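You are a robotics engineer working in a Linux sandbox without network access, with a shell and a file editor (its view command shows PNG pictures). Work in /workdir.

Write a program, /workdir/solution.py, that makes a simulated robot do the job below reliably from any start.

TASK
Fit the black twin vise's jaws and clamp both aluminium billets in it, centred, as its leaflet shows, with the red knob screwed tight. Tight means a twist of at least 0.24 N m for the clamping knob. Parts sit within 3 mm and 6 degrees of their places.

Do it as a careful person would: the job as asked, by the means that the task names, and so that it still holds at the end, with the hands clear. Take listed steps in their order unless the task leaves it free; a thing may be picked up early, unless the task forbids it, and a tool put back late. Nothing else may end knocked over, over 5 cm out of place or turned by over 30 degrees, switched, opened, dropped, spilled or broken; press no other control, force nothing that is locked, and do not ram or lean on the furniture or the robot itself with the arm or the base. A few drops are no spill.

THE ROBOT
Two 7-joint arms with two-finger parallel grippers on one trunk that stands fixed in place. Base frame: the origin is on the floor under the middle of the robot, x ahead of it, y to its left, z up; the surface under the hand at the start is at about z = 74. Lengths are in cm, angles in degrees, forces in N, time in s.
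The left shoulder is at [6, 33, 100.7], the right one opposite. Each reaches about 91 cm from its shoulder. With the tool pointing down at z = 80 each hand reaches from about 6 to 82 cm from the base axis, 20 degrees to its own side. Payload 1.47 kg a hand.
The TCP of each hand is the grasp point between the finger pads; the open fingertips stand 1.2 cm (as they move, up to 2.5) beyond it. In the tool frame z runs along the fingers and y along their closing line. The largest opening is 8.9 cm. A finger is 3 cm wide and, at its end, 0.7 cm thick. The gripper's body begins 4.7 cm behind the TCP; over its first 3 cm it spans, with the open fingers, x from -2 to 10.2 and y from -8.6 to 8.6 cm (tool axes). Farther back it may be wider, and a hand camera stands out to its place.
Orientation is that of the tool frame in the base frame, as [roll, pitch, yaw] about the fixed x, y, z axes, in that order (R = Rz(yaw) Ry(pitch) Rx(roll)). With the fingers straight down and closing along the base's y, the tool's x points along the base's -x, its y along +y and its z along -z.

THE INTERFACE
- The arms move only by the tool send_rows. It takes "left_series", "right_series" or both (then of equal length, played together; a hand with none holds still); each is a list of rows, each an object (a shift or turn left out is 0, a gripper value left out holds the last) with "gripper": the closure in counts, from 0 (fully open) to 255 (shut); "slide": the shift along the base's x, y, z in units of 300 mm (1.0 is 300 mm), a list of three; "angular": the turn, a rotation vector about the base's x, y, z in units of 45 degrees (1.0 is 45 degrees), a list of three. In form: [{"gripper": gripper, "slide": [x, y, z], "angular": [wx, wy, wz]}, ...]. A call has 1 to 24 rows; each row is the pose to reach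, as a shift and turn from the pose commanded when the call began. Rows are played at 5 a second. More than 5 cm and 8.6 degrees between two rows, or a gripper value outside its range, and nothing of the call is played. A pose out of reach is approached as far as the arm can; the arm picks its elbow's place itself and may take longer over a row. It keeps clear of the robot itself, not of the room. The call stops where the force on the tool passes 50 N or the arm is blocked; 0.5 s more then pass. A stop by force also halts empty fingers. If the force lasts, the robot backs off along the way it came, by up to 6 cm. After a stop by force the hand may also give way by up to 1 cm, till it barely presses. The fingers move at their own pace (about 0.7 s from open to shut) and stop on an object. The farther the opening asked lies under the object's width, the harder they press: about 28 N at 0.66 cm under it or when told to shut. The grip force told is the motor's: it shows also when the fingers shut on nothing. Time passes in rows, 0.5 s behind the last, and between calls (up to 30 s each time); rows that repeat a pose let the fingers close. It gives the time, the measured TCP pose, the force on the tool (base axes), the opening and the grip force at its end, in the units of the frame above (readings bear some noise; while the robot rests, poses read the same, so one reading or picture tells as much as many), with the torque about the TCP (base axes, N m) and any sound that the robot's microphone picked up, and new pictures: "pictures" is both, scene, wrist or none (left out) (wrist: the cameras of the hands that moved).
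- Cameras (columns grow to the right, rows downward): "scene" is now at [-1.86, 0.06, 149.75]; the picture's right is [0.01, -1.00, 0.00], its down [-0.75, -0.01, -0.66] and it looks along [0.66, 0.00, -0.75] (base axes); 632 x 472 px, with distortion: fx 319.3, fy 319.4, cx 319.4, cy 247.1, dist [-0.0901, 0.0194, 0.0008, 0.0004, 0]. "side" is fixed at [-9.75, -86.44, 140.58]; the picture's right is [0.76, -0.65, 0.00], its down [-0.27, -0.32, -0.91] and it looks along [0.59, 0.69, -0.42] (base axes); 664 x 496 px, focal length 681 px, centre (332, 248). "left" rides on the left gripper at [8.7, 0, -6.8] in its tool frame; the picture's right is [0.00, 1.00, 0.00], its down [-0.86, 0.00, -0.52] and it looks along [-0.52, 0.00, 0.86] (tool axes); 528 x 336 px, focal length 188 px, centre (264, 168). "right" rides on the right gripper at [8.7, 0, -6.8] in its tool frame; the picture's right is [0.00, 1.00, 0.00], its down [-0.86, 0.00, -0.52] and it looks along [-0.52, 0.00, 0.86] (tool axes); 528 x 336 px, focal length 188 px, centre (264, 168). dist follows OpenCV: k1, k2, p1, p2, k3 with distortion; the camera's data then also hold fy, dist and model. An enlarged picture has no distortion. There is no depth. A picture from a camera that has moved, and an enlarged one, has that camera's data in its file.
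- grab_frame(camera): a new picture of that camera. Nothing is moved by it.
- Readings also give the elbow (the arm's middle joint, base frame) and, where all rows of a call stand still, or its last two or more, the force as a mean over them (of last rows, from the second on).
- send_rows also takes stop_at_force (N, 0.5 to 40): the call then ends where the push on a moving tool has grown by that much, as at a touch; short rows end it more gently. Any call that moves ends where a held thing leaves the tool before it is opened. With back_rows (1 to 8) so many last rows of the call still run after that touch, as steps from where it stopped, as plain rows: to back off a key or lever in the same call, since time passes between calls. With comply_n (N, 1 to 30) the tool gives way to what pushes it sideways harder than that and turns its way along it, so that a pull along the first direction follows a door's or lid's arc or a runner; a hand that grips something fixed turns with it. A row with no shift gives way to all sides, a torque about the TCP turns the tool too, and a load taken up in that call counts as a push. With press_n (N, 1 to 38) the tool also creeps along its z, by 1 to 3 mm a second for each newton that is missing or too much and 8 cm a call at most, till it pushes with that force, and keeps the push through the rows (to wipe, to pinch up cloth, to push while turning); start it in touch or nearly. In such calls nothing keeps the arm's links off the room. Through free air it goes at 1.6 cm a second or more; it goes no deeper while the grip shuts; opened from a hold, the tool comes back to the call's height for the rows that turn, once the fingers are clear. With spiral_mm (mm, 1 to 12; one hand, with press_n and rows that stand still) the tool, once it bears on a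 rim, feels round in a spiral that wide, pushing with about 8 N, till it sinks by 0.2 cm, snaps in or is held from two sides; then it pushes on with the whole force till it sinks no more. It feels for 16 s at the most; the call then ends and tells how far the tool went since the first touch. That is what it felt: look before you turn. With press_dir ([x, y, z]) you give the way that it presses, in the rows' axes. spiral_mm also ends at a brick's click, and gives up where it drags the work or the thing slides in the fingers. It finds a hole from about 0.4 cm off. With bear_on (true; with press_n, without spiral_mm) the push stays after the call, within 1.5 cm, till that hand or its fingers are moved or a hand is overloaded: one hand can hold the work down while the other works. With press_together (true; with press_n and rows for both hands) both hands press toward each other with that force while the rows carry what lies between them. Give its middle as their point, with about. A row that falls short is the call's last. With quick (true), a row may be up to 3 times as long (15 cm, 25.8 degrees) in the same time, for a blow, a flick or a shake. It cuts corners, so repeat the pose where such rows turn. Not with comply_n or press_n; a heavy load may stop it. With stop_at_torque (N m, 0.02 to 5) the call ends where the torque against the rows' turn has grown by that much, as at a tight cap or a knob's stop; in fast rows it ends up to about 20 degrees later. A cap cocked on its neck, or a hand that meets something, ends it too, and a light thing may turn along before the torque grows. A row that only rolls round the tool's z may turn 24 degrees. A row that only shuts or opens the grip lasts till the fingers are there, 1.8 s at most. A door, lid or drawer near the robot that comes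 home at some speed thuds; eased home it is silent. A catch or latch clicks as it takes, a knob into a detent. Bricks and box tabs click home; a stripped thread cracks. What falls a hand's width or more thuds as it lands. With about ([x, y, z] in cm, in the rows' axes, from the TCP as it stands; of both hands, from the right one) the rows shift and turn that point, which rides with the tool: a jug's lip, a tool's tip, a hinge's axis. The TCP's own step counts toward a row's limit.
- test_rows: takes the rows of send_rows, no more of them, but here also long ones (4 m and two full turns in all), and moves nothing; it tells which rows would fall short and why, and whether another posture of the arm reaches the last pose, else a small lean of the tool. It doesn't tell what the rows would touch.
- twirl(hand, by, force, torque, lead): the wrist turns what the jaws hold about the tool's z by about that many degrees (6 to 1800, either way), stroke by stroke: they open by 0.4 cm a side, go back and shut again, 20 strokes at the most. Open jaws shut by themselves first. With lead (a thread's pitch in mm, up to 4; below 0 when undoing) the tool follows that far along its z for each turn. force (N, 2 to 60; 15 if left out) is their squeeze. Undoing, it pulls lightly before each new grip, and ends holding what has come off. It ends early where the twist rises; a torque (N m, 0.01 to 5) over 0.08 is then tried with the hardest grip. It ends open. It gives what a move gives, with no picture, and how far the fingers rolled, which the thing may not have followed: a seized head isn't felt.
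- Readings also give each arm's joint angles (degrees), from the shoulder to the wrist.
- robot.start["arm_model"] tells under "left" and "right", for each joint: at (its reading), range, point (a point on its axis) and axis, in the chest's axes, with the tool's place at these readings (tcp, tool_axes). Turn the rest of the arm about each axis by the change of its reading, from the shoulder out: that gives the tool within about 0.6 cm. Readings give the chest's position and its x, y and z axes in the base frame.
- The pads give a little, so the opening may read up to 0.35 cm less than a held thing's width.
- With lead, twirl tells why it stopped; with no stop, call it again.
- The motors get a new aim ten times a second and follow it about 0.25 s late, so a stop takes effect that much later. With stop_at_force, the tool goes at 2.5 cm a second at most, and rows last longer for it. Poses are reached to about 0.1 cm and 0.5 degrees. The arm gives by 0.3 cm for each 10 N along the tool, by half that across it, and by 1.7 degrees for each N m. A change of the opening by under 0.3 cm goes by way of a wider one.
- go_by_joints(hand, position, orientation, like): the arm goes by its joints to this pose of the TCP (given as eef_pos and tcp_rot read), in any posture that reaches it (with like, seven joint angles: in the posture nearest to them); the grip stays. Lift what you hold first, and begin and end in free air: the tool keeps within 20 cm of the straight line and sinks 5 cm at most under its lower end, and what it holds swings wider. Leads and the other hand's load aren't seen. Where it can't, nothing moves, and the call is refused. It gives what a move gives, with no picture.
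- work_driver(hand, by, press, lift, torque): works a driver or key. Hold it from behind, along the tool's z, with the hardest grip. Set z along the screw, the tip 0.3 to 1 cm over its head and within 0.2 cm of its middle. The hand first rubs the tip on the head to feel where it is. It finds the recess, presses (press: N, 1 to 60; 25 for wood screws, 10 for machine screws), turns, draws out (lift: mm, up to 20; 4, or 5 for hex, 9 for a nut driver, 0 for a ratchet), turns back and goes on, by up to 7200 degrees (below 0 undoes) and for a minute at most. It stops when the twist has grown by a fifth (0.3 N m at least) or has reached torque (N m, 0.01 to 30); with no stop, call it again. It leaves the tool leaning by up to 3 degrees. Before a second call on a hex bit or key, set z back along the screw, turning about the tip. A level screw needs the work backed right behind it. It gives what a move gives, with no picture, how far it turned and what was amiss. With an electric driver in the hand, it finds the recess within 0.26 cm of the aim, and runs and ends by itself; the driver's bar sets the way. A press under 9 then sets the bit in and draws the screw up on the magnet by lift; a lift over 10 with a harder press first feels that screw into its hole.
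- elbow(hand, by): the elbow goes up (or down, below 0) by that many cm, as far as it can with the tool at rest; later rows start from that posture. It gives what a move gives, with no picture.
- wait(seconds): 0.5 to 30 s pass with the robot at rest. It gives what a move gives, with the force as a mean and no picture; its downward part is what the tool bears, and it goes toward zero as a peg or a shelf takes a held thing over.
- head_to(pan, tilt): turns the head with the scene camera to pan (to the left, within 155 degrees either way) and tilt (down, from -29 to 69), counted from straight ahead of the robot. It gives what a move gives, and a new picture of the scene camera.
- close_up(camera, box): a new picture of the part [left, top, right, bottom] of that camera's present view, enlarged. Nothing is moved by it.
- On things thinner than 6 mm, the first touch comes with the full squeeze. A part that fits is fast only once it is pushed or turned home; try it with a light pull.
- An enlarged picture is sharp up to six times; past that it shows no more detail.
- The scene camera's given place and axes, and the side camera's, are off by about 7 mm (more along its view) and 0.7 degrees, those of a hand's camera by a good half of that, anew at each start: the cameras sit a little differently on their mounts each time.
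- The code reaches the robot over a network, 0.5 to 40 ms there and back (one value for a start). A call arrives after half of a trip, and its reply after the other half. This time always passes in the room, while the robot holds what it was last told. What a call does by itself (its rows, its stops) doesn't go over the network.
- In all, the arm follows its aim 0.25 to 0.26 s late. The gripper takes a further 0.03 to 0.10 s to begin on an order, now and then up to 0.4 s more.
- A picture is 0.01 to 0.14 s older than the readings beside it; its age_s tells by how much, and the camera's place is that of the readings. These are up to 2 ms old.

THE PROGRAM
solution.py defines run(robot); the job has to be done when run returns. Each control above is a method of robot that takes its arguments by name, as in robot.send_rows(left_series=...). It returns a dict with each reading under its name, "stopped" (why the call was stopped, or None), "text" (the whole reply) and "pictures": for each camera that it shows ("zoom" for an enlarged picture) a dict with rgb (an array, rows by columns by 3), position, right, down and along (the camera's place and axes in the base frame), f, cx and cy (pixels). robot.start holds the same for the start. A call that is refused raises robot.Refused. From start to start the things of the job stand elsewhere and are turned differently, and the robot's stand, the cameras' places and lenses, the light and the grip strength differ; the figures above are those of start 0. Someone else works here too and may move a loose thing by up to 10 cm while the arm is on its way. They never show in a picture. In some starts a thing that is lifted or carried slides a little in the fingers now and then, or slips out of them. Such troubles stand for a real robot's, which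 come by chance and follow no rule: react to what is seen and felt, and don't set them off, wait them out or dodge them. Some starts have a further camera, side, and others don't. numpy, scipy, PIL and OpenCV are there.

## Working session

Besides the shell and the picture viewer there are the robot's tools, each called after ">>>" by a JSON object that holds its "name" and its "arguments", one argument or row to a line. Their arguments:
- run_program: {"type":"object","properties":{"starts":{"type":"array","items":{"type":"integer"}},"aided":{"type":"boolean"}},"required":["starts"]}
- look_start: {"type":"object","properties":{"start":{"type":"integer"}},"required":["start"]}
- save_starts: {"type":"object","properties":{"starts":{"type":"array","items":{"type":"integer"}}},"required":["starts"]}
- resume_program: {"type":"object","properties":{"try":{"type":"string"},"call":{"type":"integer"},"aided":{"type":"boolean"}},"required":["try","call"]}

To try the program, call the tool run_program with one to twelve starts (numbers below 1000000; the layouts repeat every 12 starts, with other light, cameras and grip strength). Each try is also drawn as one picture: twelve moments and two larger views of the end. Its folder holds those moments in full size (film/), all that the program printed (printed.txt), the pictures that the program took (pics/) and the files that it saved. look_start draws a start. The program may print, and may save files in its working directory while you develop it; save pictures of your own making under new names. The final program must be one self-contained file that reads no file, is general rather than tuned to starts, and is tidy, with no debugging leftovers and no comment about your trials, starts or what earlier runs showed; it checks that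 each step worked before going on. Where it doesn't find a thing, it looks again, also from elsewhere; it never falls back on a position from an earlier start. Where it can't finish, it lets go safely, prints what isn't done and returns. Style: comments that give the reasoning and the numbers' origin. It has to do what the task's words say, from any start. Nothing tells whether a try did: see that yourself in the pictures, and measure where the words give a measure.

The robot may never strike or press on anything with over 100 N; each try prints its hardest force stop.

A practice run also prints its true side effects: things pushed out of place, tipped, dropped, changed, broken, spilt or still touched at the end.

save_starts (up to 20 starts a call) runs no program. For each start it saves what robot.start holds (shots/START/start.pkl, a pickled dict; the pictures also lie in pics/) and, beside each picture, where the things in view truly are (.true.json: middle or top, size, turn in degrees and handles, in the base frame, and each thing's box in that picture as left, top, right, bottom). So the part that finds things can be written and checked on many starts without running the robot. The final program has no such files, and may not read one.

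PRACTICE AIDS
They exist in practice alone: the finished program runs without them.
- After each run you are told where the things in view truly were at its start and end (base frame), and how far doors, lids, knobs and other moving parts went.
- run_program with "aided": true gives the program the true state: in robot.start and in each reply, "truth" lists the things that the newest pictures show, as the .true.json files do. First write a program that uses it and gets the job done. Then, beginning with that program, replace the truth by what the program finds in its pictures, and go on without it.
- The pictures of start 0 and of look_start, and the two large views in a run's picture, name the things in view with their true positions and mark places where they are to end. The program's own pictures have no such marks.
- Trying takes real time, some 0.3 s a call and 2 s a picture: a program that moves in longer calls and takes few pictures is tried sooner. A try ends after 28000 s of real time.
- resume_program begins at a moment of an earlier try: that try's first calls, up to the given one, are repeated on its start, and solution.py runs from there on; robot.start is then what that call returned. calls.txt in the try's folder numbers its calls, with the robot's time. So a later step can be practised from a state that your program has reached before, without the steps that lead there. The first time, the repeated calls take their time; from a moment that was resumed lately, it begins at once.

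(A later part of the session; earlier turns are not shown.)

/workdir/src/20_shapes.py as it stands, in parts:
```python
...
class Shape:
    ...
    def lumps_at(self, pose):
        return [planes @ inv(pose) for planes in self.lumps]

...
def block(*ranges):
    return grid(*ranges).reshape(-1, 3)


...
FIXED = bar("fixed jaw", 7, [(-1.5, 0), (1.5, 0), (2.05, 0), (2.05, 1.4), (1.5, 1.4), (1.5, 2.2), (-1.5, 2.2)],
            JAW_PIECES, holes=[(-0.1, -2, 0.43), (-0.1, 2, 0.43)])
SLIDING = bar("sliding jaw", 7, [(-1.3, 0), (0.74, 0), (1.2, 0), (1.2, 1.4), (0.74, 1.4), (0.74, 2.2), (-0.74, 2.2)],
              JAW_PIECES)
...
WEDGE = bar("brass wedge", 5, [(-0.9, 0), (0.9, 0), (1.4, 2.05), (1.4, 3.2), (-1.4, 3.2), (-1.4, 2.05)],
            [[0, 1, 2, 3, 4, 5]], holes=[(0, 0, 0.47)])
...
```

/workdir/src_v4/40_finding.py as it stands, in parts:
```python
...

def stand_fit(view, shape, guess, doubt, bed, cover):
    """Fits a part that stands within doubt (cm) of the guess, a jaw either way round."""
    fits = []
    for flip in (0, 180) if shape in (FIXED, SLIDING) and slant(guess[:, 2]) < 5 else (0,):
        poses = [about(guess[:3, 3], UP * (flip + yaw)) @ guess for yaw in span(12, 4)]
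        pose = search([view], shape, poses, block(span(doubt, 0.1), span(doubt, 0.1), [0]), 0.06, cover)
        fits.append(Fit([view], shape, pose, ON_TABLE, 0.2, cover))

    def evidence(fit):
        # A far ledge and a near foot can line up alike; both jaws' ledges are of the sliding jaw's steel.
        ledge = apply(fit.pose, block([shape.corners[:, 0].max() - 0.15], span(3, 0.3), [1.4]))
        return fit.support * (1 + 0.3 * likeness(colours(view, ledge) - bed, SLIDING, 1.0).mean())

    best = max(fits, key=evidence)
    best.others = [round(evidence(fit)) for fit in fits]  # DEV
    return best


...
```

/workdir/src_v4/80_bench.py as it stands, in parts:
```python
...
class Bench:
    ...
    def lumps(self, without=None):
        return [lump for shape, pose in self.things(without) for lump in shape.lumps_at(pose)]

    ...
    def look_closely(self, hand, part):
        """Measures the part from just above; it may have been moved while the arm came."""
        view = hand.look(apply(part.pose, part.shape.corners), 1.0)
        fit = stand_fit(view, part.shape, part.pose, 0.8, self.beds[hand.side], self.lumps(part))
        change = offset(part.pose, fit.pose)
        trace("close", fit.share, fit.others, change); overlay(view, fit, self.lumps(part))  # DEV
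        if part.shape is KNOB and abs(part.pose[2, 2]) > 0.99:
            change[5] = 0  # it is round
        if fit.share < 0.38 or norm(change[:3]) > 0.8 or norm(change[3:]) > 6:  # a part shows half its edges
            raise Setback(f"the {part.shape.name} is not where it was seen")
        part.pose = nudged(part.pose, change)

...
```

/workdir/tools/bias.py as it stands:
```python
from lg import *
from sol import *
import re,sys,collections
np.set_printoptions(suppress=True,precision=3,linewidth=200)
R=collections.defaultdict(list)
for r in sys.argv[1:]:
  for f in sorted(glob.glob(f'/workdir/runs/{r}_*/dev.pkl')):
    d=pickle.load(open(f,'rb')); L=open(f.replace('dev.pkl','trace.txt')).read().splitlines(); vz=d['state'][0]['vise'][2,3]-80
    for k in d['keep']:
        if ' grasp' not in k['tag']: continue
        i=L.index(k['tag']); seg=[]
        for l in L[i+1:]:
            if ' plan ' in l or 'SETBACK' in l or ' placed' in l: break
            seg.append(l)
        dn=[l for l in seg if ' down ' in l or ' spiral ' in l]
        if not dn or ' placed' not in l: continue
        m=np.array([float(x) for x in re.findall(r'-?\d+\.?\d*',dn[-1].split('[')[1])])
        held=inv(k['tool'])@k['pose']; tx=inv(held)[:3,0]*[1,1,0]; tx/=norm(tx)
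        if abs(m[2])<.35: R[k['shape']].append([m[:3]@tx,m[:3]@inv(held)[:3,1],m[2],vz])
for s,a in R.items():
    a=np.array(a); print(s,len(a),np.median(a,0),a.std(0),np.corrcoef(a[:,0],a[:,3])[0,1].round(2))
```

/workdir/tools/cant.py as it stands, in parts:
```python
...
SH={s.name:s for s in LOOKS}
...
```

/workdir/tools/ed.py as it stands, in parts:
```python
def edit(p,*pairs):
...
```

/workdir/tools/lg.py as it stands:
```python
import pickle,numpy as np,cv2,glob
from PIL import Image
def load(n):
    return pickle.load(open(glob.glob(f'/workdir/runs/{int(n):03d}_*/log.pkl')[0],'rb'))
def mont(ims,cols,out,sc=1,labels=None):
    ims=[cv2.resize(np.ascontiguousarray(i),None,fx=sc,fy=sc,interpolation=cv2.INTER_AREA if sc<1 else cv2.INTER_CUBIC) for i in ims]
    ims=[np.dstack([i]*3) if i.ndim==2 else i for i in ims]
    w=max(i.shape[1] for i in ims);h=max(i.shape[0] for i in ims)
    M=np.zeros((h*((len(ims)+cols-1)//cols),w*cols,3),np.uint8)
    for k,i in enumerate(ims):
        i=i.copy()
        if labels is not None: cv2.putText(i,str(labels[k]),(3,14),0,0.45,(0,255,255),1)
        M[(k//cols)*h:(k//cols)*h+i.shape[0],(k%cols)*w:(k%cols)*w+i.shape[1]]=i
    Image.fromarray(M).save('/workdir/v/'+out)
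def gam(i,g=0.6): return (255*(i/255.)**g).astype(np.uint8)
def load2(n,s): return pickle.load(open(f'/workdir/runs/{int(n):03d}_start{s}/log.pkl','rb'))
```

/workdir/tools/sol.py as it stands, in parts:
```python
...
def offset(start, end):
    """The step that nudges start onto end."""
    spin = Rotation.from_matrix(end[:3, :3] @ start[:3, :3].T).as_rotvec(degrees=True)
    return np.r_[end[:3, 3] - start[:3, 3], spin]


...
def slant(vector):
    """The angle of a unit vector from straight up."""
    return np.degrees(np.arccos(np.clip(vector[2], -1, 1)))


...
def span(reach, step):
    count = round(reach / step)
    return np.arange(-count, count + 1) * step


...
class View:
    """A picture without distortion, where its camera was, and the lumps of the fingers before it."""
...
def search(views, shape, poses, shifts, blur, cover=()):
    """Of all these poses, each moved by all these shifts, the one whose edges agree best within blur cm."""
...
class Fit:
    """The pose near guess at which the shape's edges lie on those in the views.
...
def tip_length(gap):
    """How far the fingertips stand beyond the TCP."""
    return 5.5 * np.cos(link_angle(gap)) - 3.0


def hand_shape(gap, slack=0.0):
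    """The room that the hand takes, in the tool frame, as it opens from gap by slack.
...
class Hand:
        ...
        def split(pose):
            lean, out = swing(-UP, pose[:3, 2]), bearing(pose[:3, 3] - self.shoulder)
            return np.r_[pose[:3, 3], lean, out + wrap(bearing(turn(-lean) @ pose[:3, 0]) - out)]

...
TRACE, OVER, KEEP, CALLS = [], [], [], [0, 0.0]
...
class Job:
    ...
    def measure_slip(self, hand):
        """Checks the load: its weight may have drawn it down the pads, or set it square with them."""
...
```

```bash
cd /workdir/tools; cat > cant3.py <<'E'
from cant import *
import types,sol,collections
job=Job.__new__(Job)
sol.dev_truth=lambda *a:''
ims=[]
for name,k in H:
    if name[:3] in('014','015') or k['shape'] not in('brass wedge','clamping knob'): continue
    shape=SH[k['shape']]; held=inv(k['tool'])@k['args'][0]
    t=[float(x) for x in re.findall(r'-?\d+\.?\d*',k['tag'].split('held')[1])]
    gap=t[4]
    fitted=inv(k['tool'])@k['pose']; held=held.copy(); held[0,3]=fitted[0,3]-t[1]; held[2,3]=fitted[2,3]-t[2]
    v=View(k['rgb'],k['f'],k['c'],k['cam'],hand_shape(gap).lumps_at(k['tool'])[:-2])
    hand=types.SimpleNamespace(load=shape,pose=k['tool'],held=held,holding=True,look=lambda *a:v,gap=gap)
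    job.measure_slip(hand)
    if float(TRACE[-1].split()[3])<.6: print(name,k['tag'],TRACE[-1]); ims.append(OVER[-1])
mont(ims,2,'a.png',1.2)
E
python3 cant3.py; grep -A12 "plan clamping" ../runs/018_start361/trace.txt | cut -c1-120 | head -14
```

```text
016_start246 318 327s held 0.26 [-0.01  1.62  0.14] 4.99  0 0s held 0.27 [-0.01  1.63  0.25] 4.99 
018_start361 479 542s held 0.68 [ 0.02  0.1  -0.3 ] 3.53  0 0s held 0.54 [ 0.19  0.24 -0.15] 3.53 
374 416s plan clamping knob 11.52 1 3.50 20.00 [ 81.3  -29.68  73.92] [ 72.   -25.    73.92] 0.00
378 423s close 0.69 [27] [-0.19  0.11  0.02 -0.    0.01 -4.  ]
380 428s gripped 3.54 [ 0.8 -0.6  0.5] [ 0.05 -0.01  0.05  0.05  0.08  0.  ]
382 428s grasp 0.52 [0.03 0.   0.01] 
387 434s held 0.58 [ 0.03 -0.09 -0.49] 3.54 
405 446s found clamping knob 0.63 [36] [ 72.14 -25.09  70.  ]
405 446s plan clamping knob 4.42 1 3.50 0.00 [ 72.   -25.    73.92] [68.01 -3.   83.42] 0.00
409 452s close 0.71 [32] [-0.05 -0.03  0.01 -0.   -0.01  8.  ]
411 457s gripped 3.54 [0.4 0.2 1.2] [ 0.03 -0.06  0.03  0.    0.01 -0.1 ]
413 457s grasp 0.71 [-0.07  0.   -0.  ] 
415 461s STOP send_rows stopped in row 13 (right hand): the held thing left the tool; the commanded pose is now the meas
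415 461s TEXT stopped in row 13 (right hand): the held thing left the tool; the commanded pose is now the measured one
415 461s SETBACK the right arm stopped: stopped in row 13 (right hand): the held thing left the tool; the commanded pose
443 484s hunt clamping knob [ 66.5  -22.25  75.92] 0.72 [ 67.36 -22.46  75.54] 
```

View /workdir/v/a.png

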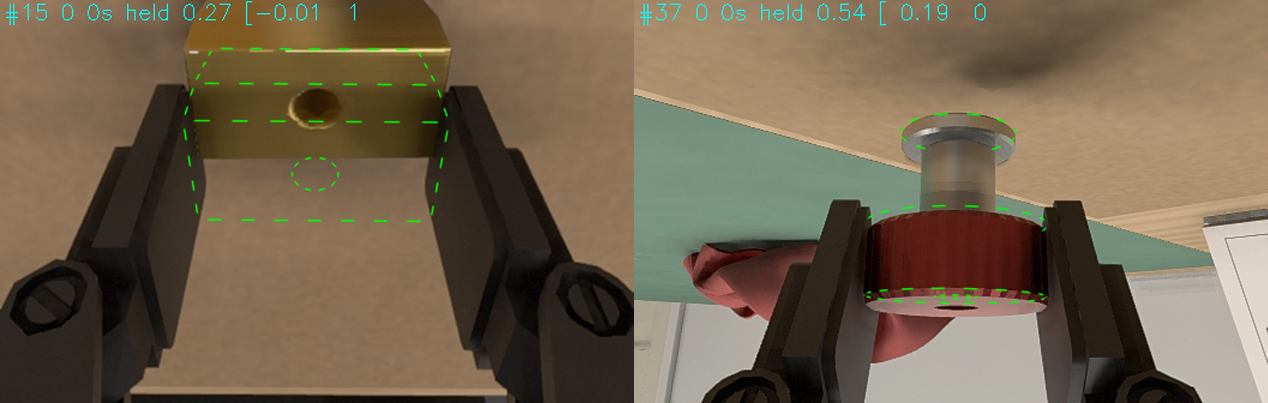

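```bash
cd /workdir/tools; grep -A22 "plan brass" ../runs/016_start246/trace.txt | grep -v found| cut -c1-150 | head -30; python3 - <<'E'
from cant import *
for name,k in H:
    if name=='016_start246' and k['tag'].startswith('318'):
        shape=WEDGE; v=View(k['rgb'],k['f'],k['c'],k['cam'],hand_shape(5).lumps_at(k['tool'])[:-2])
        g=search([v],shape,[k['pose']],block([0],[0],span(3,.05)),.05); f=Fit([v],shape,g,(.1,.01,.2,.1,2,.1),.2,axes=k['tool'][:3,:3])
        print(f.share,offset(k['pose'],f.pose),(inv(k['tool'])@f.pose)[:3,3],tip_length(5))
E
```

```text
304 306s plan brass wedge 12.56 0 5.00 0.02 [75.61 24.81 73.89] [54.   10.   73.89] 0.00
310 317s close 0.79 [44] [-0.13  0.06  0.01  0.05 -0.01  0.1 ]
312 321s gripped 4.99 [ 1.  -0.2 -0.4] [-0.03  0.03  0.03 -0.14 -0.09 -0.03]
314 321s grasp 0.60 [-0.04  0.   -0.  ] 
318 327s held 0.26 [-0.01  1.62  0.14] 4.99 
334 336s plan brass wedge 6.13 1 5.00 0.03 [55.23 10.02 73.89] [68.01 -3.01 80.39] 0.00
339 344s close 0.80 [45] [-0.13  0.02 -0.   -0.02  0.04  0.38]
341 349s gripped 4.98 [-1.   0.1  0.6] [-0.03 -0.05 -0.02  0.03 -0.01  0.16]
343 349s grasp 0.72 [-0.03 -0.   -0.  ] 
347 354s held 0.82 [ 0.   -0.01 -0.21] 4.98 
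350 360s down 0 False [ 0.06  0.03 -0.31  0.04 -0.11  0.3 ] [-1.2  1.2  3.3]
354 363s placed 1 brass wedge 0.81 [-0.37 -0.08  0.06  0.18  2.25  0.48] 
368 370s plan clamping knob 4.32 1 3.50 0.01 [ 63.17 -23.79  73.89] [68.01 -3.01 83.39] 0.00
372 375s close 0.66 [29] [-0.06  0.09  0.01 -0.06  0.01  3.99]
374 380s gripped 3.73 [0.3 0.2 0.1] [-0.01 -0.01  0.01 -0.    0.2  -0.1 ]
376 380s grasp 0.60 [-0.05 -0.   -0.  ] 
381 385s held 0.63 [0.01 0.01 0.45] 3.73 
383 388s down 0 True [ 0.01 -0.09  0.03 -0.03  0.09 -0.04] [1.3 0.1 0.8]
384 449s twirl 940.00 None [68.   -2.94 88.23] 5.66
385 512s twirl 910.00 None [68.   -3.01 87.92] 5.52
386 550s STOP twirl the twist at the wrist rose to the torque asked for
386 550s twirl 325.00 the twist at the wrist rose to the torque asked for [67.93 -2.91 87.75] 5.20
390 552s placed 1 clamping knob 0.70 [-0.06 -0.03  0.21  0.43 -0.11 -0.  ] 
0.2564934496277795 [-0.05  0.   -2.24 -0.    1.62  0.  ] [-0.09 -0.    6.62] 2.262128846769148
```

```bash
cd /workdir/tools; python3 - <<'E'
from ed import edit
edit('40_finding.py',
('''def stand_fit(view, shape, guess, doubt, bed, cover):
    """Fits a part that stands within doubt (cm) of the guess, a jaw either way round."""
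''','''def stand_fit(view, shape, guess, doubt, bed, cover, either_way=True):
    """Fits a part that stands within doubt (cm) of the guess; a jaw may face either way."""
'''),
('if shape in (FIXED, SLIDING) and slant(guess[:, 2]) < 5 else','if shape in (FIXED, SLIDING) and either_way else'))
edit('80_bench.py',
('''        fit = stand_fit(view, part.shape, part.pose, 0.8, self.beds[hand.side], self.lumps(part))
''','''        fit = stand_fit(view, part.shape, part.pose, 0.8, self.beds[hand.side], self.lumps(part),
                        either_way=not part.astray)  # one astray has been seen from all round
'''))
E
cd ..; python3 build.py; cat src/55_lost.py; cat build.py; awk 'length>110 && !/# DEV/ {print FILENAME":"FNR": "length}' src/[0-9]*.py | grep -v _dev
```

```text
1768 lines
# ---------------------------------------------------------------------------
# Finding a part that has fallen or is hidden: it may lie anywhere, on any side
# ---------------------------------------------------------------------------

def newcomers(before, now, bare, parts, relief):
    """Places where the head sees something new that is neither table nor one of these parts, largest first."""
    unexplained = 1 - bare
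    for shape, pose in parts:
        outline = cv2.convexHull(now.pixels(widened(apply(pose, shape.corners), 0.4)).astype(np.int32))
        cv2.fillConvexPoly(unexplained, outline, 0)
    cells = work_area(0, 0.25)
    cells[..., 2] = relief.heights[relief.cells(cells)] + 2  # about where a lying part's top is
    old, new = (sample(view.tones, view.pixels(cells)) for view in (before, now))
    # Grain and exposure change the tones by up to a twentieth.
    changed = (norm(new - old, axis=-1) > 0.1 * norm(old, axis=-1)) & (cells[..., 0] < FARTHEST)
    amount = ndimage.gaussian_filter(changed * sample(unexplained, now.pixels(cells)), 6)
    peaks = (amount == ndimage.maximum_filter(amount, 25)) & (amount > 0.1)
    return list(cells[peaks][np.argsort(-amount[peaks])[:5]])


def attitudes(shape, step=15):
    """Turns of a part about its middle, all round and step degrees apart."""
    counts = np.arange(int(41253 / step ** 2)) + 0.5  # a sphere has 41253 square degrees
    heights, angles = 1 - 2 * counts / len(counts), counts * np.pi * (3 - np.sqrt(5))  # a sunflower spiral
    spiral = np.c_[np.sqrt(1 - heights ** 2)[:, None] * np.c_[np.cos(angles), np.sin(angles)], heights]
    taken = np.zeros((0, 3))
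    for down in [-rolled(shape, rest)[2, :3] for rest in RESTS[shape]] + list(spiral):
        if (taken @ down < np.cos(np.radians(0.6 * step))).all():
            taken = np.r_[taken, [twin[:3, :3] @ down for twin in twins(shape)]]
            for yaw in range(0, 360, step):
                yield level(yaw=yaw) @ frame(axes=turn(swing(down, -UP))) @ frame(-shape.middle)


def lying_poses(views, shape, place, relief):
    """Poses in which the part could lie on the relief near the place, those that fit the views best first."""
    fields = [edge_field(view, 0.15 * view.scale(frame(place))) for view in views]
    skin, sides = shape.skin(0.6), circle(0, 0, 0, 1, 8)
    places = block(span(3.5, 0.25), span(3.5, 0.25), [0])
    found = []
    for attitude in attitudes(shape):
        pose, arms = frame(place) @ attitude, apply(attitude, skin)
        points = (place + arms).astype(np.float32) + places[:, None].astype(np.float32)
        gaps = points[..., 2] - relief.heights[relief.cells(points)]
        drops = gaps.min(1, keepdims=True)
        # It must nearly touch on all sides of its middle; half a step's tilt lifts one end by 0.7 cm.
        borne = ((gaps < drops + 0.7) @ (arms @ sides.T > 0).astype(np.float32)).all(1)
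        if borne.any():
            shifts = (places - drops * UP)[borne]
            # Edges that lie anywhere agree by about a third.
            scores = sum((agreement(view, field, shape, pose, shifts) - 0.33).sum(1)
                         for view, field in zip(views, fields))
            found.append((scores.max(), frame(shifts[scores.argmax()]) @ pose))
    return [pose for _, pose in sorted(found, key=lambda entry: -entry[0])]


def best_fit(views, shape, guesses, cover):
    """Of the fits from these guesses, the one that explains most of the views."""
    strengths = [norm(edge_field(view, 0), axis=2) for view in views]

    def settle(guess):
        for reach in (0.4, 0.15):
            fit = Fit(views, shape, guess, np.repeat([0.5, 10], 3), reach, cover)
            guess = fit.pose
        return fit

    def evidence(fit):
        # Drawing the edges makes each picture edge count once: a jaw taken the wrong way up has as many
        # edges matched as the right way up, but two of them on one.
        total = 0
        for view, strength in zip(views, strengths):
            points, runs, _ = edges_in_sight(view, shape, fit.pose, cover)
            ends = view.pixels(apply(fit.pose, points))[:, None] + runs[:, None] * [[-0.5], [0.5]]
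            drawn = cv2.polylines(np.zeros(strength.shape, np.uint8), ends.round().astype(np.int32), False, 1, 3)
            total += (strength[drawn > 0] - 0.2).sum()
        return total * fit.share

    return max(map(settle, guesses), key=evidence)
#!/usr/bin/env python3
"""build.py [final]: concatenates src/*.py. Lines ending in '# DEV' and src/*_dev.py are left out of the final."""
import glob,sys,re
final='final' in sys.argv
parts=[]
for f in sorted(glob.glob('/workdir/src/*.py')):
    if final and f.endswith('_dev.py'): continue
    t=open(f).read()
    if final: t=''.join(l for l in t.splitlines(True) if not l.rstrip().endswith('# DEV'))
    parts.append(t.strip('\n'))
s='\n\n\n'.join(parts)+'\n'
s=s.replace('"""\n\n\nfrom collections','"""\n\nfrom collections')
open('/workdir/tools/sol.py','w').write(s)
if 'lib' not in sys.argv: open('/workdir/solution.py','w').write(s)
compile(s,'solution.py','exec'); print(len(s.splitlines()),'lines')
src/20_shapes.py:117: 111
src/20_shapes.py:119: 117
src/40_finding.py:48: 111
src/50_relief.py:80: 111
src/55_lost.py:6: 111
src/55_lost.py:73: 113
src/60_grasps.py:82: 123
src/60_grasps.py:159: 111
src/70_robot.py:33: 111
src/80_bench.py:115: 112
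src/80_bench.py:206: 114
src/90_job.py:199: 112
```

>>> {"name": "run_program", "arguments": {
  "starts": [485,488,490,367,492,493,494,495,496,498,501,503]
}}

```text
start 485: the program ran to its end; ended at 581 s after 444 calls; force stops 0; side effects: none; picture: runs/020_start485/film.png
truly, at the start (base frame, cm): fixed jaw middle [64.2, 14.6, 75.1], turned -85.0 degrees; sliding jaw middle [53.0, 9.9, 75.1], turned -80.0 degrees; aluminium billet middle [74.0, 13.6, 75.7], turned 25.0 degrees; fixed jaw middle [62.8, -16.5, 75.1], turned 54.0 degrees; sliding jaw middle [54.6, -29.0, 75.1], turned 116.0 degrees; aluminium billet middle [79.2, -17.9, 75.7], turned 4.0 degrees; brass wedge middle [74.6, 25.0, 75.6], turned -88.0 degrees; clamping knob middle [72.7, -28.5, 75.8], turned -66.0 degrees; twist drill middle [64.9, 31.0, 79.2], turned -90.0 degrees
truly, at the end (base frame, cm): fixed jaw middle [68.0, 5.7, 81.1], turned 90.0 degrees; sliding jaw middle [68.0, -0.9, 81.1], turned 90.0 degrees; aluminium billet middle [68.0, 2.2, 83.1], turned -90.0 degrees; fixed jaw middle [68.0, -11.7, 81.1], turned -90.0 degrees; sliding jaw middle [68.0, -5.1, 81.1], turned -90.0 degrees; aluminium billet middle [68.0, -8.1, 83.1], turned 90.0 degrees; brass wedge middle [68.1, -3.0, 81.8], turned 90.0 degrees; clamping knob middle [68.0, -3.0, 85.2], turned -107.0 degrees; collet chuck middle [67.5, 69.5, 80.9], turned -50.0 degrees; gold collet middle [64.9, 37.0, 76.0], turned -90.0 degrees
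Setback: the fingers did not close on the clamping knob as they should
Done: both billets are clamped and the knob is tight.

start 488: the program ran to its end; ended at 704 s after 483 calls; force stops 0; side effects: none; picture: runs/020_start488/film.png
truly, at the start (base frame, cm): fixed jaw middle [61.8, 12.8, 75.1], turned -67.0 degrees; sliding jaw middle [67.5, 24.3, 75.1], turned -130.0 degrees; aluminium billet middle [75.3, 14.2, 75.7], turned -28.0 degrees; fixed jaw middle [67.4, -21.5, 75.1], turned 97.0 degrees; sliding jaw middle [58.3, -15.1, 75.1], turned 87.0 degrees; aluminium billet middle [77.6, -21.6, 75.7], turned 23.0 degrees; brass wedge middle [76.8, 21.8, 75.6], turned -86.0 degrees; clamping knob middle [86.6, -24.6, 75.8], turned -98.0 degrees
truly, at the end (base frame, cm): fixed jaw middle [68.0, 5.7, 81.1], turned 90.0 degrees; sliding jaw middle [68.0, -0.9, 81.1], turned 90.0 degrees; aluminium billet middle [68.1, 2.2, 83.1], turned -90.0 degrees; fixed jaw middle [68.0, -11.7, 81.1], turned -90.0 degrees; sliding jaw middle [68.0, -5.1, 81.1], turned -90.0 degrees; aluminium billet middle [68.0, -8.2, 83.1], turned -90.0 degrees; brass wedge middle [68.0, -3.0, 81.8], turned -90.0 degrees; clamping knob middle [68.0, -3.0, 85.2], turned 169.0 degrees; collet chuck middle [67.5, 69.5, 80.9], turned -50.0 degrees; gold collet middle [64.9, 37.0, 76.0], turned -90.0 degrees; twist drill middle [64.9, 31.0, 79.2], turned -90.0 degrees
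Setback: the sliding jaw did not come along
Done: both billets are clamped and the knob is tight.

start 490: the program ran to its end; ended at 583 s after 380 calls; force stops 0; side effects: none; picture: runs/020_start490/film.png
truly, at the start (base frame, cm): fixed jaw middle [59.9, 12.5, 75.1], turned -77.0 degrees; sliding jaw middle [60.5, 22.2, 75.1], turned -63.0 degrees; aluminium billet middle [79.0, 15.7, 75.7], turned -5.0 degrees; fixed jaw middle [55.7, -14.4, 75.1], turned 111.0 degrees; sliding jaw middle [62.9, -29.0, 75.1], turned 124.0 degrees; aluminium billet middle [72.5, -19.4, 75.7], turned -33.0 degrees; brass wedge middle [74.0, 24.9, 75.6], turned -108.0 degrees; clamping knob middle [74.6, -29.9, 75.8], turned -80.0 degrees
truly, at the end (base frame, cm): fixed jaw middle [68.0, 5.7, 81.1], turned 90.0 degrees; sliding jaw middle [68.0, -0.9, 81.1], turned 90.0 degrees; aluminium billet middle [68.0, 2.2, 83.1], turned -89.0 degrees; fixed jaw middle [68.0, -11.7, 81.1], turned -90.0 degrees; sliding jaw middle [68.0, -5.1, 81.1], turned -90.0 degrees; aluminium billet middle [68.1, -8.2, 83.1], turned 90.0 degrees; brass wedge middle [68.0, -3.0, 81.8], turned -90.0 degrees; clamping knob middle [68.0, -3.0, 85.2], turned -84.0 degrees; collet chuck middle [67.5, 69.5, 80.9], turned -50.0 degrees; gold collet middle [64.9, 37.0, 76.0], turned -90.0 degrees
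Done: both billets are clamped and the knob is tight.

start 367: the program ran to its end; ended at 573 s after 421 calls; force stops 0; side effects: none; picture: runs/020_start367/film.png
truly, at the start (base frame, cm): fixed jaw middle [59.5, 12.1, 75.1], turned -76.0 degrees; sliding jaw middle [64.7, 20.8, 75.1], turned -73.0 degrees; aluminium billet middle [74.1, 13.2, 75.7], turned -7.0 degrees; fixed jaw middle [52.2, -16.2, 75.1], turned 76.0 degrees; sliding jaw middle [77.3, -20.4, 75.1], turned 108.0 degrees; aluminium billet middle [79.6, -10.7, 75.7], turned 29.0 degrees; brass wedge middle [75.8, 23.1, 75.6], turned -92.0 degrees; clamping knob middle [67.1, -23.5, 75.8], turned -81.0 degrees; twist drill middle [64.9, 31.0, 79.2], turned -90.0 degrees; gold collet middle [64.9, 37.0, 76.0], turned -90.0 degrees
truly, at the end (base frame, cm): fixed jaw middle [68.0, 5.7, 81.1], turned 90.0 degrees; sliding jaw middle [68.0, -0.9, 81.1], turned 89.0 degrees; aluminium billet middle [68.1, 2.2, 83.1], turned 90.0 degrees; fixed jaw middle [68.0, -11.7, 81.1], turned -90.0 degrees; sliding jaw middle [68.0, -5.1, 81.1], turned -90.0 degrees; aluminium billet middle [68.0, -8.2, 83.1], turned 90.0 degrees; brass wedge middle [68.0, -3.0, 81.8], turned -91.0 degrees; clamping knob middle [68.0, -3.0, 85.2], turned 137.0 degrees; collet chuck middle [67.5, 69.5, 80.9], turned -50.0 degrees; gold collet middle [64.9, 37.0, 76.0], turned -90.0 degrees; twist drill middle [64.9, 31.0, 79.2], turned -90.0 degrees
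Done: both billets are clamped and the knob is tight.

start 492: the program ran to its end; ended at 669 s after 435 calls; force stops 0; side effects: none; picture: runs/020_start492/film.png
truly, at the start (base frame, cm): fixed jaw middle [57.7, 11.4, 75.1], turned -85.0 degrees; sliding jaw middle [67.8, 24.0, 75.1], turned -93.0 degrees; aluminium billet middle [75.0, 15.9, 75.7], turned 1.0 degrees; fixed jaw middle [56.5, -9.0, 75.1], turned 105.0 degrees; sliding jaw middle [56.0, -19.3, 75.1], turned 125.0 degrees; aluminium billet middle [67.0, -20.0, 75.7], turned -29.0 degrees; brass wedge middle [66.6, 15.8, 75.6], turned -74.0 degrees; clamping knob middle [62.7, -30.6, 75.8], turned -90.0 degrees
truly, at the end (base frame, cm): fixed jaw middle [68.0, 5.7, 81.1], turned 90.0 degrees; sliding jaw middle [68.0, -0.9, 81.1], turned 90.0 degrees; aluminium billet middle [68.1, 2.1, 83.1], turned -90.0 degrees; fixed jaw middle [68.0, -11.7, 81.1], turned -90.0 degrees; sliding jaw middle [68.0, -5.2, 81.1], turned -90.0 degrees; aluminium billet middle [68.1, -8.2, 83.1], turned 90.0 degrees; brass wedge middle [67.9, -3.0, 81.8], turned -90.0 degrees; clamping knob middle [68.0, -3.0, 85.2], turned -150.0 degrees; collet chuck middle [67.5, 69.5, 80.9], turned -50.0 degrees; gold collet middle [64.9, 37.0, 76.0], turned -90.0 degrees; twist drill middle [64.9, 31.0, 79.2], turned -90.0 degrees
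Setback: the sliding jaw did not come along
Done: both billets are clamped and the knob is tight.

start 493: the program ran to its end; ended at 914 s after 602 calls; force stops 0; side effects: none; picture: runs/020_start493/film.png
truly, at the start (base frame, cm): fixed jaw middle [55.8, 5.5, 75.1], turned -106.0 degrees; sliding jaw middle [55.8, 15.3, 75.1], turned -102.0 degrees; aluminium billet middle [75.3, 16.5, 75.7], turned 30.0 degrees; fixed jaw middle [62.5, -20.5, 75.1], turned 89.0 degrees; sliding jaw middle [74.4, -23.3, 75.1], turned 88.0 degrees; aluminium billet middle [80.0, -11.2, 75.7], turned 5.0 degrees; brass wedge middle [66.4, 14.2, 75.6], turned -112.0 degrees; clamping knob middle [81.2, -29.6, 75.8], turned -76.0 degrees
truly, at the end (base frame, cm): fixed jaw middle [68.0, 5.7, 81.1], turned 90.0 degrees; sliding jaw middle [68.0, -0.9, 81.1], turned 90.0 degrees; aluminium billet middle [68.0, 2.2, 83.1], turned -90.0 degrees; fixed jaw middle [68.0, -11.7, 81.1], turned -90.0 degrees; sliding jaw middle [68.0, -5.1, 81.1], turned -90.0 degrees; aluminium billet middle [68.0, -8.2, 83.1], turned 90.0 degrees; brass wedge middle [68.0, -3.0, 81.8], turned 90.0 degrees; clamping knob middle [68.0, -3.0, 85.2], turned -132.0 degrees; collet chuck middle [67.5, 69.5, 80.9], turned -50.0 degrees; gold collet middle [64.9, 37.0, 76.0], turned -90.0 degrees
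Setback: the sliding jaw is not where it was seen
Setback: the sliding jaw did not come along
Setback: the sliding jaw did not come along
Setback: the aluminium billet did not come along
Done: both billets are clamped and the knob is tight.

start 494: the program ran to its end; ended at 930 s after 770 calls; force stops 0; side effects: none; picture: runs/020_start494/film.png
truly, at the start (base frame, cm): fixed jaw middle [60.6, 11.2, 75.1], turned -68.0 degrees; sliding jaw middle [59.9, 22.2, 75.1], turned -97.0 degrees; aluminium billet middle [70.4, 13.5, 75.7], turned -9.0 degrees; fixed jaw middle [58.6, -20.7, 75.1], turned 102.0 degrees; sliding jaw middle [72.8, -21.5, 75.1], turned 90.0 degrees; aluminium billet middle [76.0, -14.9, 75.7], turned -2.0 degrees; brass wedge middle [78.9, 26.1, 75.6], turned -78.0 degrees; clamping knob middle [70.2, -30.7, 75.8], turned -122.0 degrees; twist drill middle [64.9, 31.0, 79.2], turned -90.0 degrees; gold collet middle [64.9, 37.0, 76.0], turned -90.0 degrees
truly, at the end (base frame, cm): fixed jaw middle [68.0, 5.7, 81.1], turned 90.0 degrees; sliding jaw middle [68.0, -1.0, 81.1], turned 90.0 degrees; aluminium billet middle [68.1, 2.0, 83.1], turned 90.0 degrees; fixed jaw middle [68.0, -11.7, 81.1], turned -90.0 degrees; sliding jaw middle [68.0, -5.0, 81.1], turned -90.0 degrees; aluminium billet middle [68.0, -8.1, 83.1], turned 90.0 degrees; brass wedge middle [79.4, 26.1, 75.6], turned -77.0 degrees; clamping knob middle [70.2, -30.7, 75.8], turned -122.0 degrees; collet chuck middle [67.5, 69.5, 80.9], turned -50.0 degrees; gold collet middle [64.9, 37.0, 76.0], turned -90.0 degrees
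Setback: the left arm stopped: stopped in row 8 (left hand): the held thing left the tool; the commanded pose is now the measured one
Setback: the brass wedge did not come along
Setback: the left arm stopped: out of reach
Setback: the left arm stopped: out of reach
Setback: the left arm stopped: out of reach
Setback: the left arm stopped: out of reach
Setback: the left arm stopped: out of reach
Setback: the left arm stopped: out of reach
Setback: the left arm stopped: out of reach
Setback: the left arm stopped: out of reach
Setback: the left arm stopped: out of reach
Setback: the left arm stopped: out of reach
Setback: the left arm stopped: out of reach
Setback: the left arm stopped: out of reach
Setback: the left arm stopped: out of reach
Setback: the left arm stopped: out of reach
Setback: the left arm stopped: out of reach
Not done: too many tries have failed. Still to fit: brass wedge, clamping knob

start 495: the program ran to its end; ended at 583 s after 382 calls; force stops 0; side effects: none; picture: runs/020_start495/film.png
truly, at the start (base frame, cm): fixed jaw middle [57.7, 2.7, 75.1], turned -116.0 degrees; sliding jaw middle [53.1, 15.4, 75.1], turned -72.0 degrees; aluminium billet middle [78.7, 13.8, 75.7], turned -27.0 degrees; fixed jaw middle [61.9, -21.9, 75.1], turned 97.0 degrees; sliding jaw middle [57.3, -30.2, 75.1], turned 99.0 degrees; aluminium billet middle [75.5, -21.1, 75.7], turned -22.0 degrees; brass wedge middle [68.4, 12.2, 75.6], turned -99.0 degrees; clamping knob middle [76.8, -30.4, 75.8], turned -109.0 degrees; twist drill middle [64.9, 31.0, 79.2], turned -90.0 degrees; gold collet middle [64.9, 37.0, 76.0], turned -90.0 degrees; ruby stylus middle [71.1, 31.0, 78.6], turned -90.0 degrees
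truly, at the end (base frame, cm): fixed jaw middle [68.0, 5.7, 81.1], turned 90.0 degrees; sliding jaw middle [68.0, -0.8, 81.1], turned 90.0 degrees; aluminium billet middle [68.0, 2.2, 83.1], turned -90.0 degrees; fixed jaw middle [68.0, -11.7, 81.1], turned -90.0 degrees; sliding jaw middle [68.0, -5.2, 81.1], turned -90.0 degrees; aluminium billet middle [68.0, -8.2, 83.1], turned 90.0 degrees; brass wedge middle [67.9, -3.0, 81.8], turned -90.0 degrees; clamping knob middle [68.0, -3.0, 85.2], turned 86.0 degrees; collet chuck middle [67.5, 69.5, 80.9], turned -50.0 degrees; gold collet middle [64.9, 37.0, 76.0], turned -90.0 degrees
Done: both billets are clamped and the knob is tight.

start 496: the program ran to its end; ended at 553 s after 366 calls; force stops 0; side effects: none; picture: runs/020_start496/film.png
truly, at the start (base frame, cm): fixed jaw middle [56.7, 11.5, 75.1], turned -87.0 degrees; sliding jaw middle [70.0, 22.7, 75.1], turned -59.0 degrees; aluminium billet middle [75.2, 14.2, 75.7], turned 19.0 degrees; fixed jaw middle [57.3, -16.3, 75.1], turned 64.0 degrees; sliding jaw middle [69.3, -21.7, 75.1], turned 116.0 degrees; aluminium billet middle [78.8, -20.9, 75.7], turned 34.0 degrees; brass wedge middle [66.1, 11.6, 75.6], turned -83.0 degrees; clamping knob middle [71.6, -30.4, 75.8], turned -93.0 degrees; twist drill middle [64.9, 31.0, 79.2], turned -90.0 degrees; gold collet middle [64.9, 37.0, 76.0], turned -90.0 degrees; ruby stylus middle [71.1, 31.0, 78.6], turned -90.0 degrees; collet nut middle [71.1, 36.8, 77.1], turned -90.0 degrees
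truly, at the end (base frame, cm): fixed jaw middle [68.0, 5.7, 81.1], turned 90.0 degrees; sliding jaw middle [68.0, -0.9, 81.1], turned 90.0 degrees; aluminium billet middle [68.1, 2.2, 83.1], turned 90.0 degrees; fixed jaw middle [68.0, -11.7, 81.1], turned -90.0 degrees; sliding jaw middle [68.0, -5.2, 81.1], turned -90.0 degrees; aluminium billet middle [68.1, -8.2, 83.1], turned 90.0 degrees; brass wedge middle [68.0, -3.0, 81.8], turned -90.0 degrees; clamping knob middle [68.0, -3.0, 85.2], turned -75.0 degrees; collet chuck middle [67.5, 69.5, 80.9], turned -50.0 degrees; gold collet middle [64.9, 37.0, 76.0], turned -90.0 degrees
Setback: the aluminium billet is not where it was seen
Done: both billets are clamped and the knob is tight.

start 498: the program ran to its end; ended at 564 s after 401 calls; force stops 0; side effects: none; picture: runs/020_start498/film.png
truly, at the start (base frame, cm): fixed jaw middle [55.0, 8.3, 75.1], turned -87.0 degrees; sliding jaw middle [54.1, 21.2, 75.1], turned -61.0 degrees; aluminium billet middle [73.5, 12.5, 75.7], turned 24.0 degrees; fixed jaw middle [55.0, -13.2, 75.1], turned 128.0 degrees; sliding jaw middle [72.9, -20.9, 75.1], turned 59.0 degrees; aluminium billet middle [82.4, -13.9, 75.7], turned -5.0 degrees; brass wedge middle [75.5, 24.8, 75.6], turned -78.0 degrees; clamping knob middle [63.1, -23.7, 75.8], turned -82.0 degrees; twist drill middle [64.9, 31.0, 79.2], turned -90.0 degrees
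truly, at the end (base frame, cm): fixed jaw middle [68.0, 5.7, 81.1], turned 90.0 degrees; sliding jaw middle [68.0, -0.9, 81.1], turned 90.0 degrees; aluminium billet middle [68.1, 2.2, 83.1], turned -90.0 degrees; fixed jaw middle [68.0, -11.7, 81.1], turned -90.0 degrees; sliding jaw middle [68.0, -5.1, 81.1], turned -90.0 degrees; aluminium billet middle [68.0, -8.2, 83.1], turned 90.0 degrees; brass wedge middle [68.0, -3.0, 81.8], turned -90.0 degrees; clamping knob middle [68.0, -3.0, 85.2], turned -101.0 degrees; collet chuck middle [67.5, 69.5, 80.9], turned -50.0 degrees; gold collet middle [64.9, 37.0, 76.0], turned -90.0 degrees
Setback: it found no way there; nothing moved
Done: both billets are clamped and the knob is tight.

start 501: the program ran to its end; ended at 536 s after 350 calls; force stops 0; side effects: none; picture: runs/020_start501/film.png
truly, at the start (base frame, cm): fixed jaw middle [57.9, 5.1, 75.1], turned -112.0 degrees; sliding jaw middle [60.3, 19.0, 75.1], turned -94.0 degrees; aluminium billet middle [77.5, 15.0, 75.7], turned 21.0 degrees; fixed jaw middle [58.1, -14.7, 75.1], turned 121.0 degrees; sliding jaw middle [64.7, -26.6, 75.1], turned 111.0 degrees; aluminium billet middle [77.8, -22.1, 75.7], turned -1.0 degrees; brass wedge middle [64.4, 12.2, 75.6], turned -106.0 degrees; clamping knob middle [76.3, -30.6, 75.8], turned -126.0 degrees; twist drill middle [64.9, 31.0, 79.2], turned -90.0 degrees; gold collet middle [64.9, 37.0, 76.0], turned -90.0 degrees; ruby stylus middle [71.1, 31.0, 78.6], turned -90.0 degrees
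truly, at the end (base frame, cm): fixed jaw middle [68.0, -11.7, 81.1], turned -90.0 degrees; sliding jaw middle [68.0, -0.8, 81.1], turned 90.0 degrees; aluminium billet middle [68.2, 2.2, 83.1], turned -90.0 degrees; fixed jaw middle [68.0, 5.7, 81.1], turned 90.0 degrees; sliding jaw middle [68.0, -5.1, 81.1], turned -90.0 degrees; aluminium billet middle [68.1, -8.1, 83.1], turned 90.0 degrees; brass wedge middle [68.1, -3.0, 81.8], turned -90.0 degrees; clamping knob middle [68.0, -3.0, 85.2], turned -131.0 degrees; collet chuck middle [67.5, 69.5, 80.9], turned -50.0 degrees; gold collet middle [64.9, 37.0, 76.0], turned -90.0 degrees
Done: both billets are clamped and the knob is tight.

start 503: the program ran to its end; ended at 592 s after 400 calls; force stops 0; side effects: none; picture: runs/020_start503/film.png
truly, at the start (base frame, cm): fixed jaw middle [54.4, 8.8, 75.1], turned -59.0 degrees; sliding jaw middle [71.5, 24.6, 75.1], turned -81.0 degrees; aluminium billet middle [74.7, 11.3, 75.7], turned 26.0 degrees; fixed jaw middle [58.2, -19.4, 75.1], turned 81.0 degrees; sliding jaw middle [60.9, -27.8, 75.1], turned 80.0 degrees; aluminium billet middle [75.7, -18.3, 75.7], turned -31.0 degrees; brass wedge middle [63.5, 11.9, 75.6], turned -78.0 degrees; clamping knob middle [86.9, -28.6, 75.8], turned -128.0 degrees; twist drill middle [64.9, 31.0, 79.2], turned -90.0 degrees; gold collet middle [64.9, 37.0, 76.0], turned -90.0 degrees; ruby stylus middle [71.1, 31.0, 78.6], turned -90.0 degrees; collet nut middle [71.1, 36.8, 77.1], turned -90.0 degrees; touch probe middle [77.3, 34.0, 77.5], turned -90.0 degrees
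truly, at the end (base frame, cm): fixed jaw middle [68.0, 5.7, 81.1], turned 90.0 degrees; sliding jaw middle [68.0, -0.9, 81.1], turned 90.0 degrees; aluminium billet middle [68.1, 2.2, 83.1], turned -90.0 degrees; fixed jaw middle [68.0, -11.7, 81.1], turned -90.0 degrees; sliding jaw middle [68.0, -5.1, 81.1], turned -90.0 degrees; aluminium billet middle [68.0, -8.2, 83.1], turned 90.0 degrees; brass wedge middle [68.1, -3.0, 81.8], turned 90.0 degrees; clamping knob middle [68.0, -3.0, 85.2], turned -142.0 degrees; collet chuck middle [67.5, 69.5, 80.9], turned -50.0 degrees; gold collet middle [64.9, 37.0, 76.0], turned -90.0 degrees
Setback: the fingers did not close on the brass wedge as they should
Done: both billets are clamped and the knob is tight.
```

```bash
cd /workdir; grep -v found runs/020_start494/trace.txt | awk '/plan brass/{p=1} p' | cut -c1-230 | head -24; grep -B3 -A3 "no way" runs/020_start498/trace.txt | cut -c1-200; cd tools; python3 bias.py 020; python3 margins.py 020 | grep -E "^(down|spiral|found|vise|hunt|close|placed|[0-9])"
```

```text
471 662s plan brass wedge 18.74 0 5.00 10.77 [78.94 26.05 74.05] [54.   10.   74.06] 0.00
476 672s close 0.75 [42] [-0.1   0.08 -0.03 -0.06 -0.02  0.31]
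478 677s gripped 5.08 [-0.3 -0.8  1.3] [ 0.08  0.04 -0.08  0.11  0.25  0.11]
480 677s grasp 0.74 [-0.04 -0.08 -0.01] 
481 678s SETBACK the brass wedge did not come along []
501 698s TEXT left hand out of reach, approached as far as the arm can: row 6 (row 6: the arm is stretched; short by 1.0 cm and 1.0 degrees)
501 698s SETBACK the left arm stopped: out of reach []
520 715s TEXT left hand out of reach, approached as far as the arm can: row 6 (row 6: the arm is stretched; short by 2.2 cm and 3.0 degrees)
520 715s SETBACK the left arm stopped: out of reach []
539 731s TEXT left hand out of reach, approached as far as the arm can: row 6 (row 6: the arm is stretched; short by 1.6 cm and 2.0 degrees)
539 731s SETBACK the left arm stopped: out of reach []
558 749s TEXT left hand out of reach, approached as far as the arm can: row 6 (row 6: the arm is stretched; short by 2.1 cm and 2.0 degrees)
558 749s SETBACK the left arm stopped: out of reach []
577 764s TEXT left hand out of reach, approached as far as the arm can: row 6 (row 6: the arm is stretched; short by 3.0 cm and 4.0 degrees)
577 764s SETBACK the left arm stopped: out of reach []
596 781s TEXT left hand out of reach, approached as far as the arm can: row 6 (row 6: the arm is stretched; short by 2.6 cm and 3.0 degrees)
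596 781s SETBACK the left arm stopped: out of reach []
615 796s TEXT left hand out of reach, approached as far as the arm can: row 6 (row 6: the arm is stretched; short by 2.0 cm and 2.0 degrees)
615 796s SETBACK the left arm stopped: out of reach []
634 812s TEXT left hand out of reach, approached as far as the arm can: row 6 (row 6: the arm is stretched; short by 2.7 cm and 3.0 degrees)
634 812s SETBACK the left arm stopped: out of reach []
653 829s TEXT left hand out of reach, approached as far as the arm can: row 6 (row 6: the arm is stretched; short by 2.0 cm and 2.0 degrees)
653 829s SETBACK the left arm stopped: out of reach []
672 844s TEXT left hand out of reach, approached as far as the arm can: row 6 (row 6: the arm is stretched; short by 2.8 cm and 3.0 degrees)
108 120s held 0.68 [-0.    0.01  0.07] 6.98 
110 123s down 0 True [ 0.02  0.    0.01 -0.04  0.16  0.17] [ 0.   0.4 -2.1]
114 126s placed 1 fixed jaw 0.63 [ 0.04  0.03 -0.03 -0.11 -0.84  0.17] 
116 131s SETBACK it found no way there; nothing moved []
127 131s found fixed jaw 0.64 [49, 68] [ 54.71 -12.94 -51.79]
127 131s found fixed jaw 0.21 [23, 41] [ 87.46  13.68 179.61]
127 131s found sliding jaw 0.91 [45, 71] [ 54.23  21.3  -61.53]
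fixed jaw 24 [-0.015 -0.    -0.02   0.003] [0.049 0.031 0.037 0.031] -0.01
sliding jaw 24 [-0.03  -0.015 -0.02   0.003] [0.086 0.034 0.082 0.031] 0.29
aluminium billet 24 [-0.     0.005 -0.02   0.003] [0.038 0.059 0.022 0.031] 0.27
brass wedge 10 [-0.03  -0.01  -0.31  -0.008] [0.035 0.051 0.018 0.029] -0.1
clamping knob 11 [-0.01  -0.     0.     0.002] [0.059 0.019 0.079 0.028] -0.1
493 sliding close 0.05 [2, 3] [  -0.4     0.55    0.     -0.     -0.   -179.5 ]
496 billet close 0.09 [5] [ 0.68  0.97 -0.    0.   -0.02 -4.98]
close billet 25 [0.58 0.03 0.01 0.  ] [0.91 0.16 0.72 0.  ]
close fixed 24 [0.58 0.04 0.   1.02] [0.81 0.18 1.04 2.09]
close knob 16 [0.83 0.03 0.   0.  ] [ 0.91  0.21 12.    0.  ]
close sliding 34 [0.61 0.01 0.01 0.  ] [0.84 0.16 0.48 2.38]
close wedge 15 [0.57 0.03 0.01 0.  ] [0.82 0.33 0.69 0.  ]
down billet 24 [ 0.   -0.09 -0.14 -0.07] [0.   0.13 0.07 0.03]
down fixed 24 [ 0.   -0.1  -0.08 -0.1 ] [0.   0.14 0.05 1.4 ]
down knob 11 [ 0.   -0.14 -0.05 -0.03] [0.   0.04 0.16 0.15]
down sliding 24 [ 0.   -0.14 -0.19 -0.08] [0.   0.12 0.1  0.39]
down wedge 11 [ 0.   -0.14 -0.06 -0.37] [0.   0.09 0.08 3.78]
found billet false<= 0.45 true>= [0.46 0.46 0.46]
found fixed false<= 0.31 true>= [0.64 0.68 0.73]
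found knob false<= 0.0 true>= [0.64 0.65 0.68]
found sliding false<= 0.42 true>= [0.63 0.67 0.75]
found wedge false<= 0.33 true>= [0.61 0.71 0.72]
hunt [0.74 0.78 0.81 0.82 0.83 0.83 0.84 0.84 0.9 ]
placed1 billet 24 [ 0.85 -0.11 -0.16 -0.15 -0.43 -0.45 -0.29] [0.96 0.08 0.06 0.   0.44 1.23 0.78]
placed1 fixed 24 [ 0.63 -0.07 -0.09 -0.2  -0.58 -1.83 -0.42] [ 0.87  0.11  0.08 -0.02  0.67  2.66  0.57]
placed1 knob 11 [ 0.53 -0.09 -0.07 -0.09 -0.36 -2.08  0.  ] [0.91 0.02 0.04 0.11 1.53 0.52 0.  ]
placed1 sliding 24 [ 0.72 -0.17 -0.04 -0.14 -0.44 -2.96 -0.89] [0.95 0.13 0.06 0.04 1.8  4.3  0.43]
placed1 wedge 11 [ 0.68 -0.31 -0.14 -0.38 -0.4  -2.38 -0.33] [ 0.93  0.28  0.15 -0.03  1.07  3.21  0.64]
placed4 billet 1 [ 0.87 -0.04  0.01 -0.04  0.04 -0.15 -0.16] [ 0.87 -0.04  0.01 -0.04  0.04 -0.15 -0.16]
placed4 fixed 10 [ 0.64 -0.03 -0.06 -0.06 -0.3  -0.95 -0.28] [0.71 0.08 0.05 0.01 0.14 0.48 0.37]
placed4 sliding 5 [ 0.72 -0.03 -0.05 -0.09 -0.31 -0.95 -0.02] [ 0.79  0.07  0.03  0.01 -0.05  1.57  0.12]
spiral fixed 9 [-0.07 -0.04 -0.15] [ 0.17  0.06 -0.01]
spiral knob 1 [-0.03 -0.03 -0.24] [-0.03 -0.03 -0.24]
spiral sliding 11 [-0.25 -0.07 -0.28] [0.12 0.05 0.02]
spiral wedge 2 [ 0.03 -0.03 -0.31] [ 0.07  0.08 -0.29]
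vise 12 [-0.01 -0.01 -0.04  0.    0.   -0.24] [0.02 0.03 0.06 0.   0.   0.17]
```

```bash
cd /workdir; sed -n '495,506p' runs/020_start494/calls.txt | cut -c1-330; grep "found alum" runs/020_*/trace.txt | awk '$6>0.4 && $6<0.62' | cut -c1-120 | awk -F: '{k=$1; if(c[k]++<3) print}'
```

```text
495 687.9 s send_rows
496 692.7 s send_rows
497 694.2 s send_rows
498 694.2 s grab_frame
499 694.3 s close_up
500 695.4 s send_rows
501 697.9 s send_rows
502 698.6 s send_rows
503 699.9 s send_rows
504 704.4 s send_rows
505 704.4 s grab_frame
506 704.4 s close_up
runs/020_start485/trace.txt:87 98s found aluminium billet 0.42 [45] [91.05 11.16 94.98]
runs/020_start485/trace.txt:103 98s found aluminium billet 0.42 [45] [91.03 11.16 94.84]
runs/020_start485/trace.txt:140 137s found aluminium billet 0.42 [45] [91.02 11.17 94.88]
runs/020_start488/trace.txt:85 96s found aluminium billet 0.48 [40] [89.76  7.78 89.27]
runs/020_start488/trace.txt:85 96s found aluminium billet 0.46 [42] [91.37 18.04 94.56]
runs/020_start488/trace.txt:85 96s found aluminium billet 0.42 [39] [90.75 13.42 94.61]
runs/020_start490/trace.txt:85 99s found aluminium billet 0.46 [44] [91.03 -2.84 87.24]
runs/020_start490/trace.txt:94 99s found aluminium billet 0.46 [44] [91.06 -2.84 87.09]
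runs/020_start490/trace.txt:125 137s found aluminium billet 0.46 [43] [91.06 -2.85 87.1 ]
runs/020_start494/trace.txt:82 90s found aluminium billet 0.51 [46] [91.6  -7.14 84.17]
runs/020_start494/trace.txt:82 90s found aluminium billet 0.41 [41] [91.34  3.44 89.4 ]
runs/020_start494/trace.txt:91 90s found aluminium billet 0.50 [45] [91.6  -7.17 84.15]
runs/020_start495/trace.txt:85 96s found aluminium billet 0.51 [45] [91.42 -5.09 85.8 ]
runs/020_start495/trace.txt:85 96s found aluminium billet 0.46 [43] [91.11  5.55 90.78]
runs/020_start495/trace.txt:85 96s found aluminium billet 0.46 [41] [90.73  1.01 91.95]
runs/020_start496/trace.txt:85 100s found aluminium billet 0.46 [42] [91.13 12.31 94.13]
runs/020_start496/trace.txt:85 100s found aluminium billet 0.45 [36] [90.99  2.   85.45]
runs/020_start496/trace.txt:94 100s found aluminium billet 0.48 [38] [90.92  1.89 87.08]
runs/020_start501/trace.txt:82 94s found aluminium billet 0.51 [42] [90.8  -8.89 86.01]
runs/020_start501/trace.txt:91 94s found aluminium billet 0.47 [39] [90.92 -8.91 86.  ]
runs/020_start501/trace.txt:121 131s found aluminium billet 0.52 [48] [90.91  1.63 89.81]
runs/020_start503/trace.txt:84 96s found aluminium billet 0.46 [39] [90.1   7.96 92.18]
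runs/020_start503/trace.txt:93 96s found aluminium billet 0.47 [40] [90.08  7.97 92.15]
runs/020_start503/trace.txt:124 137s found aluminium billet 0.47 [41] [90.07  7.97 92.17]
```

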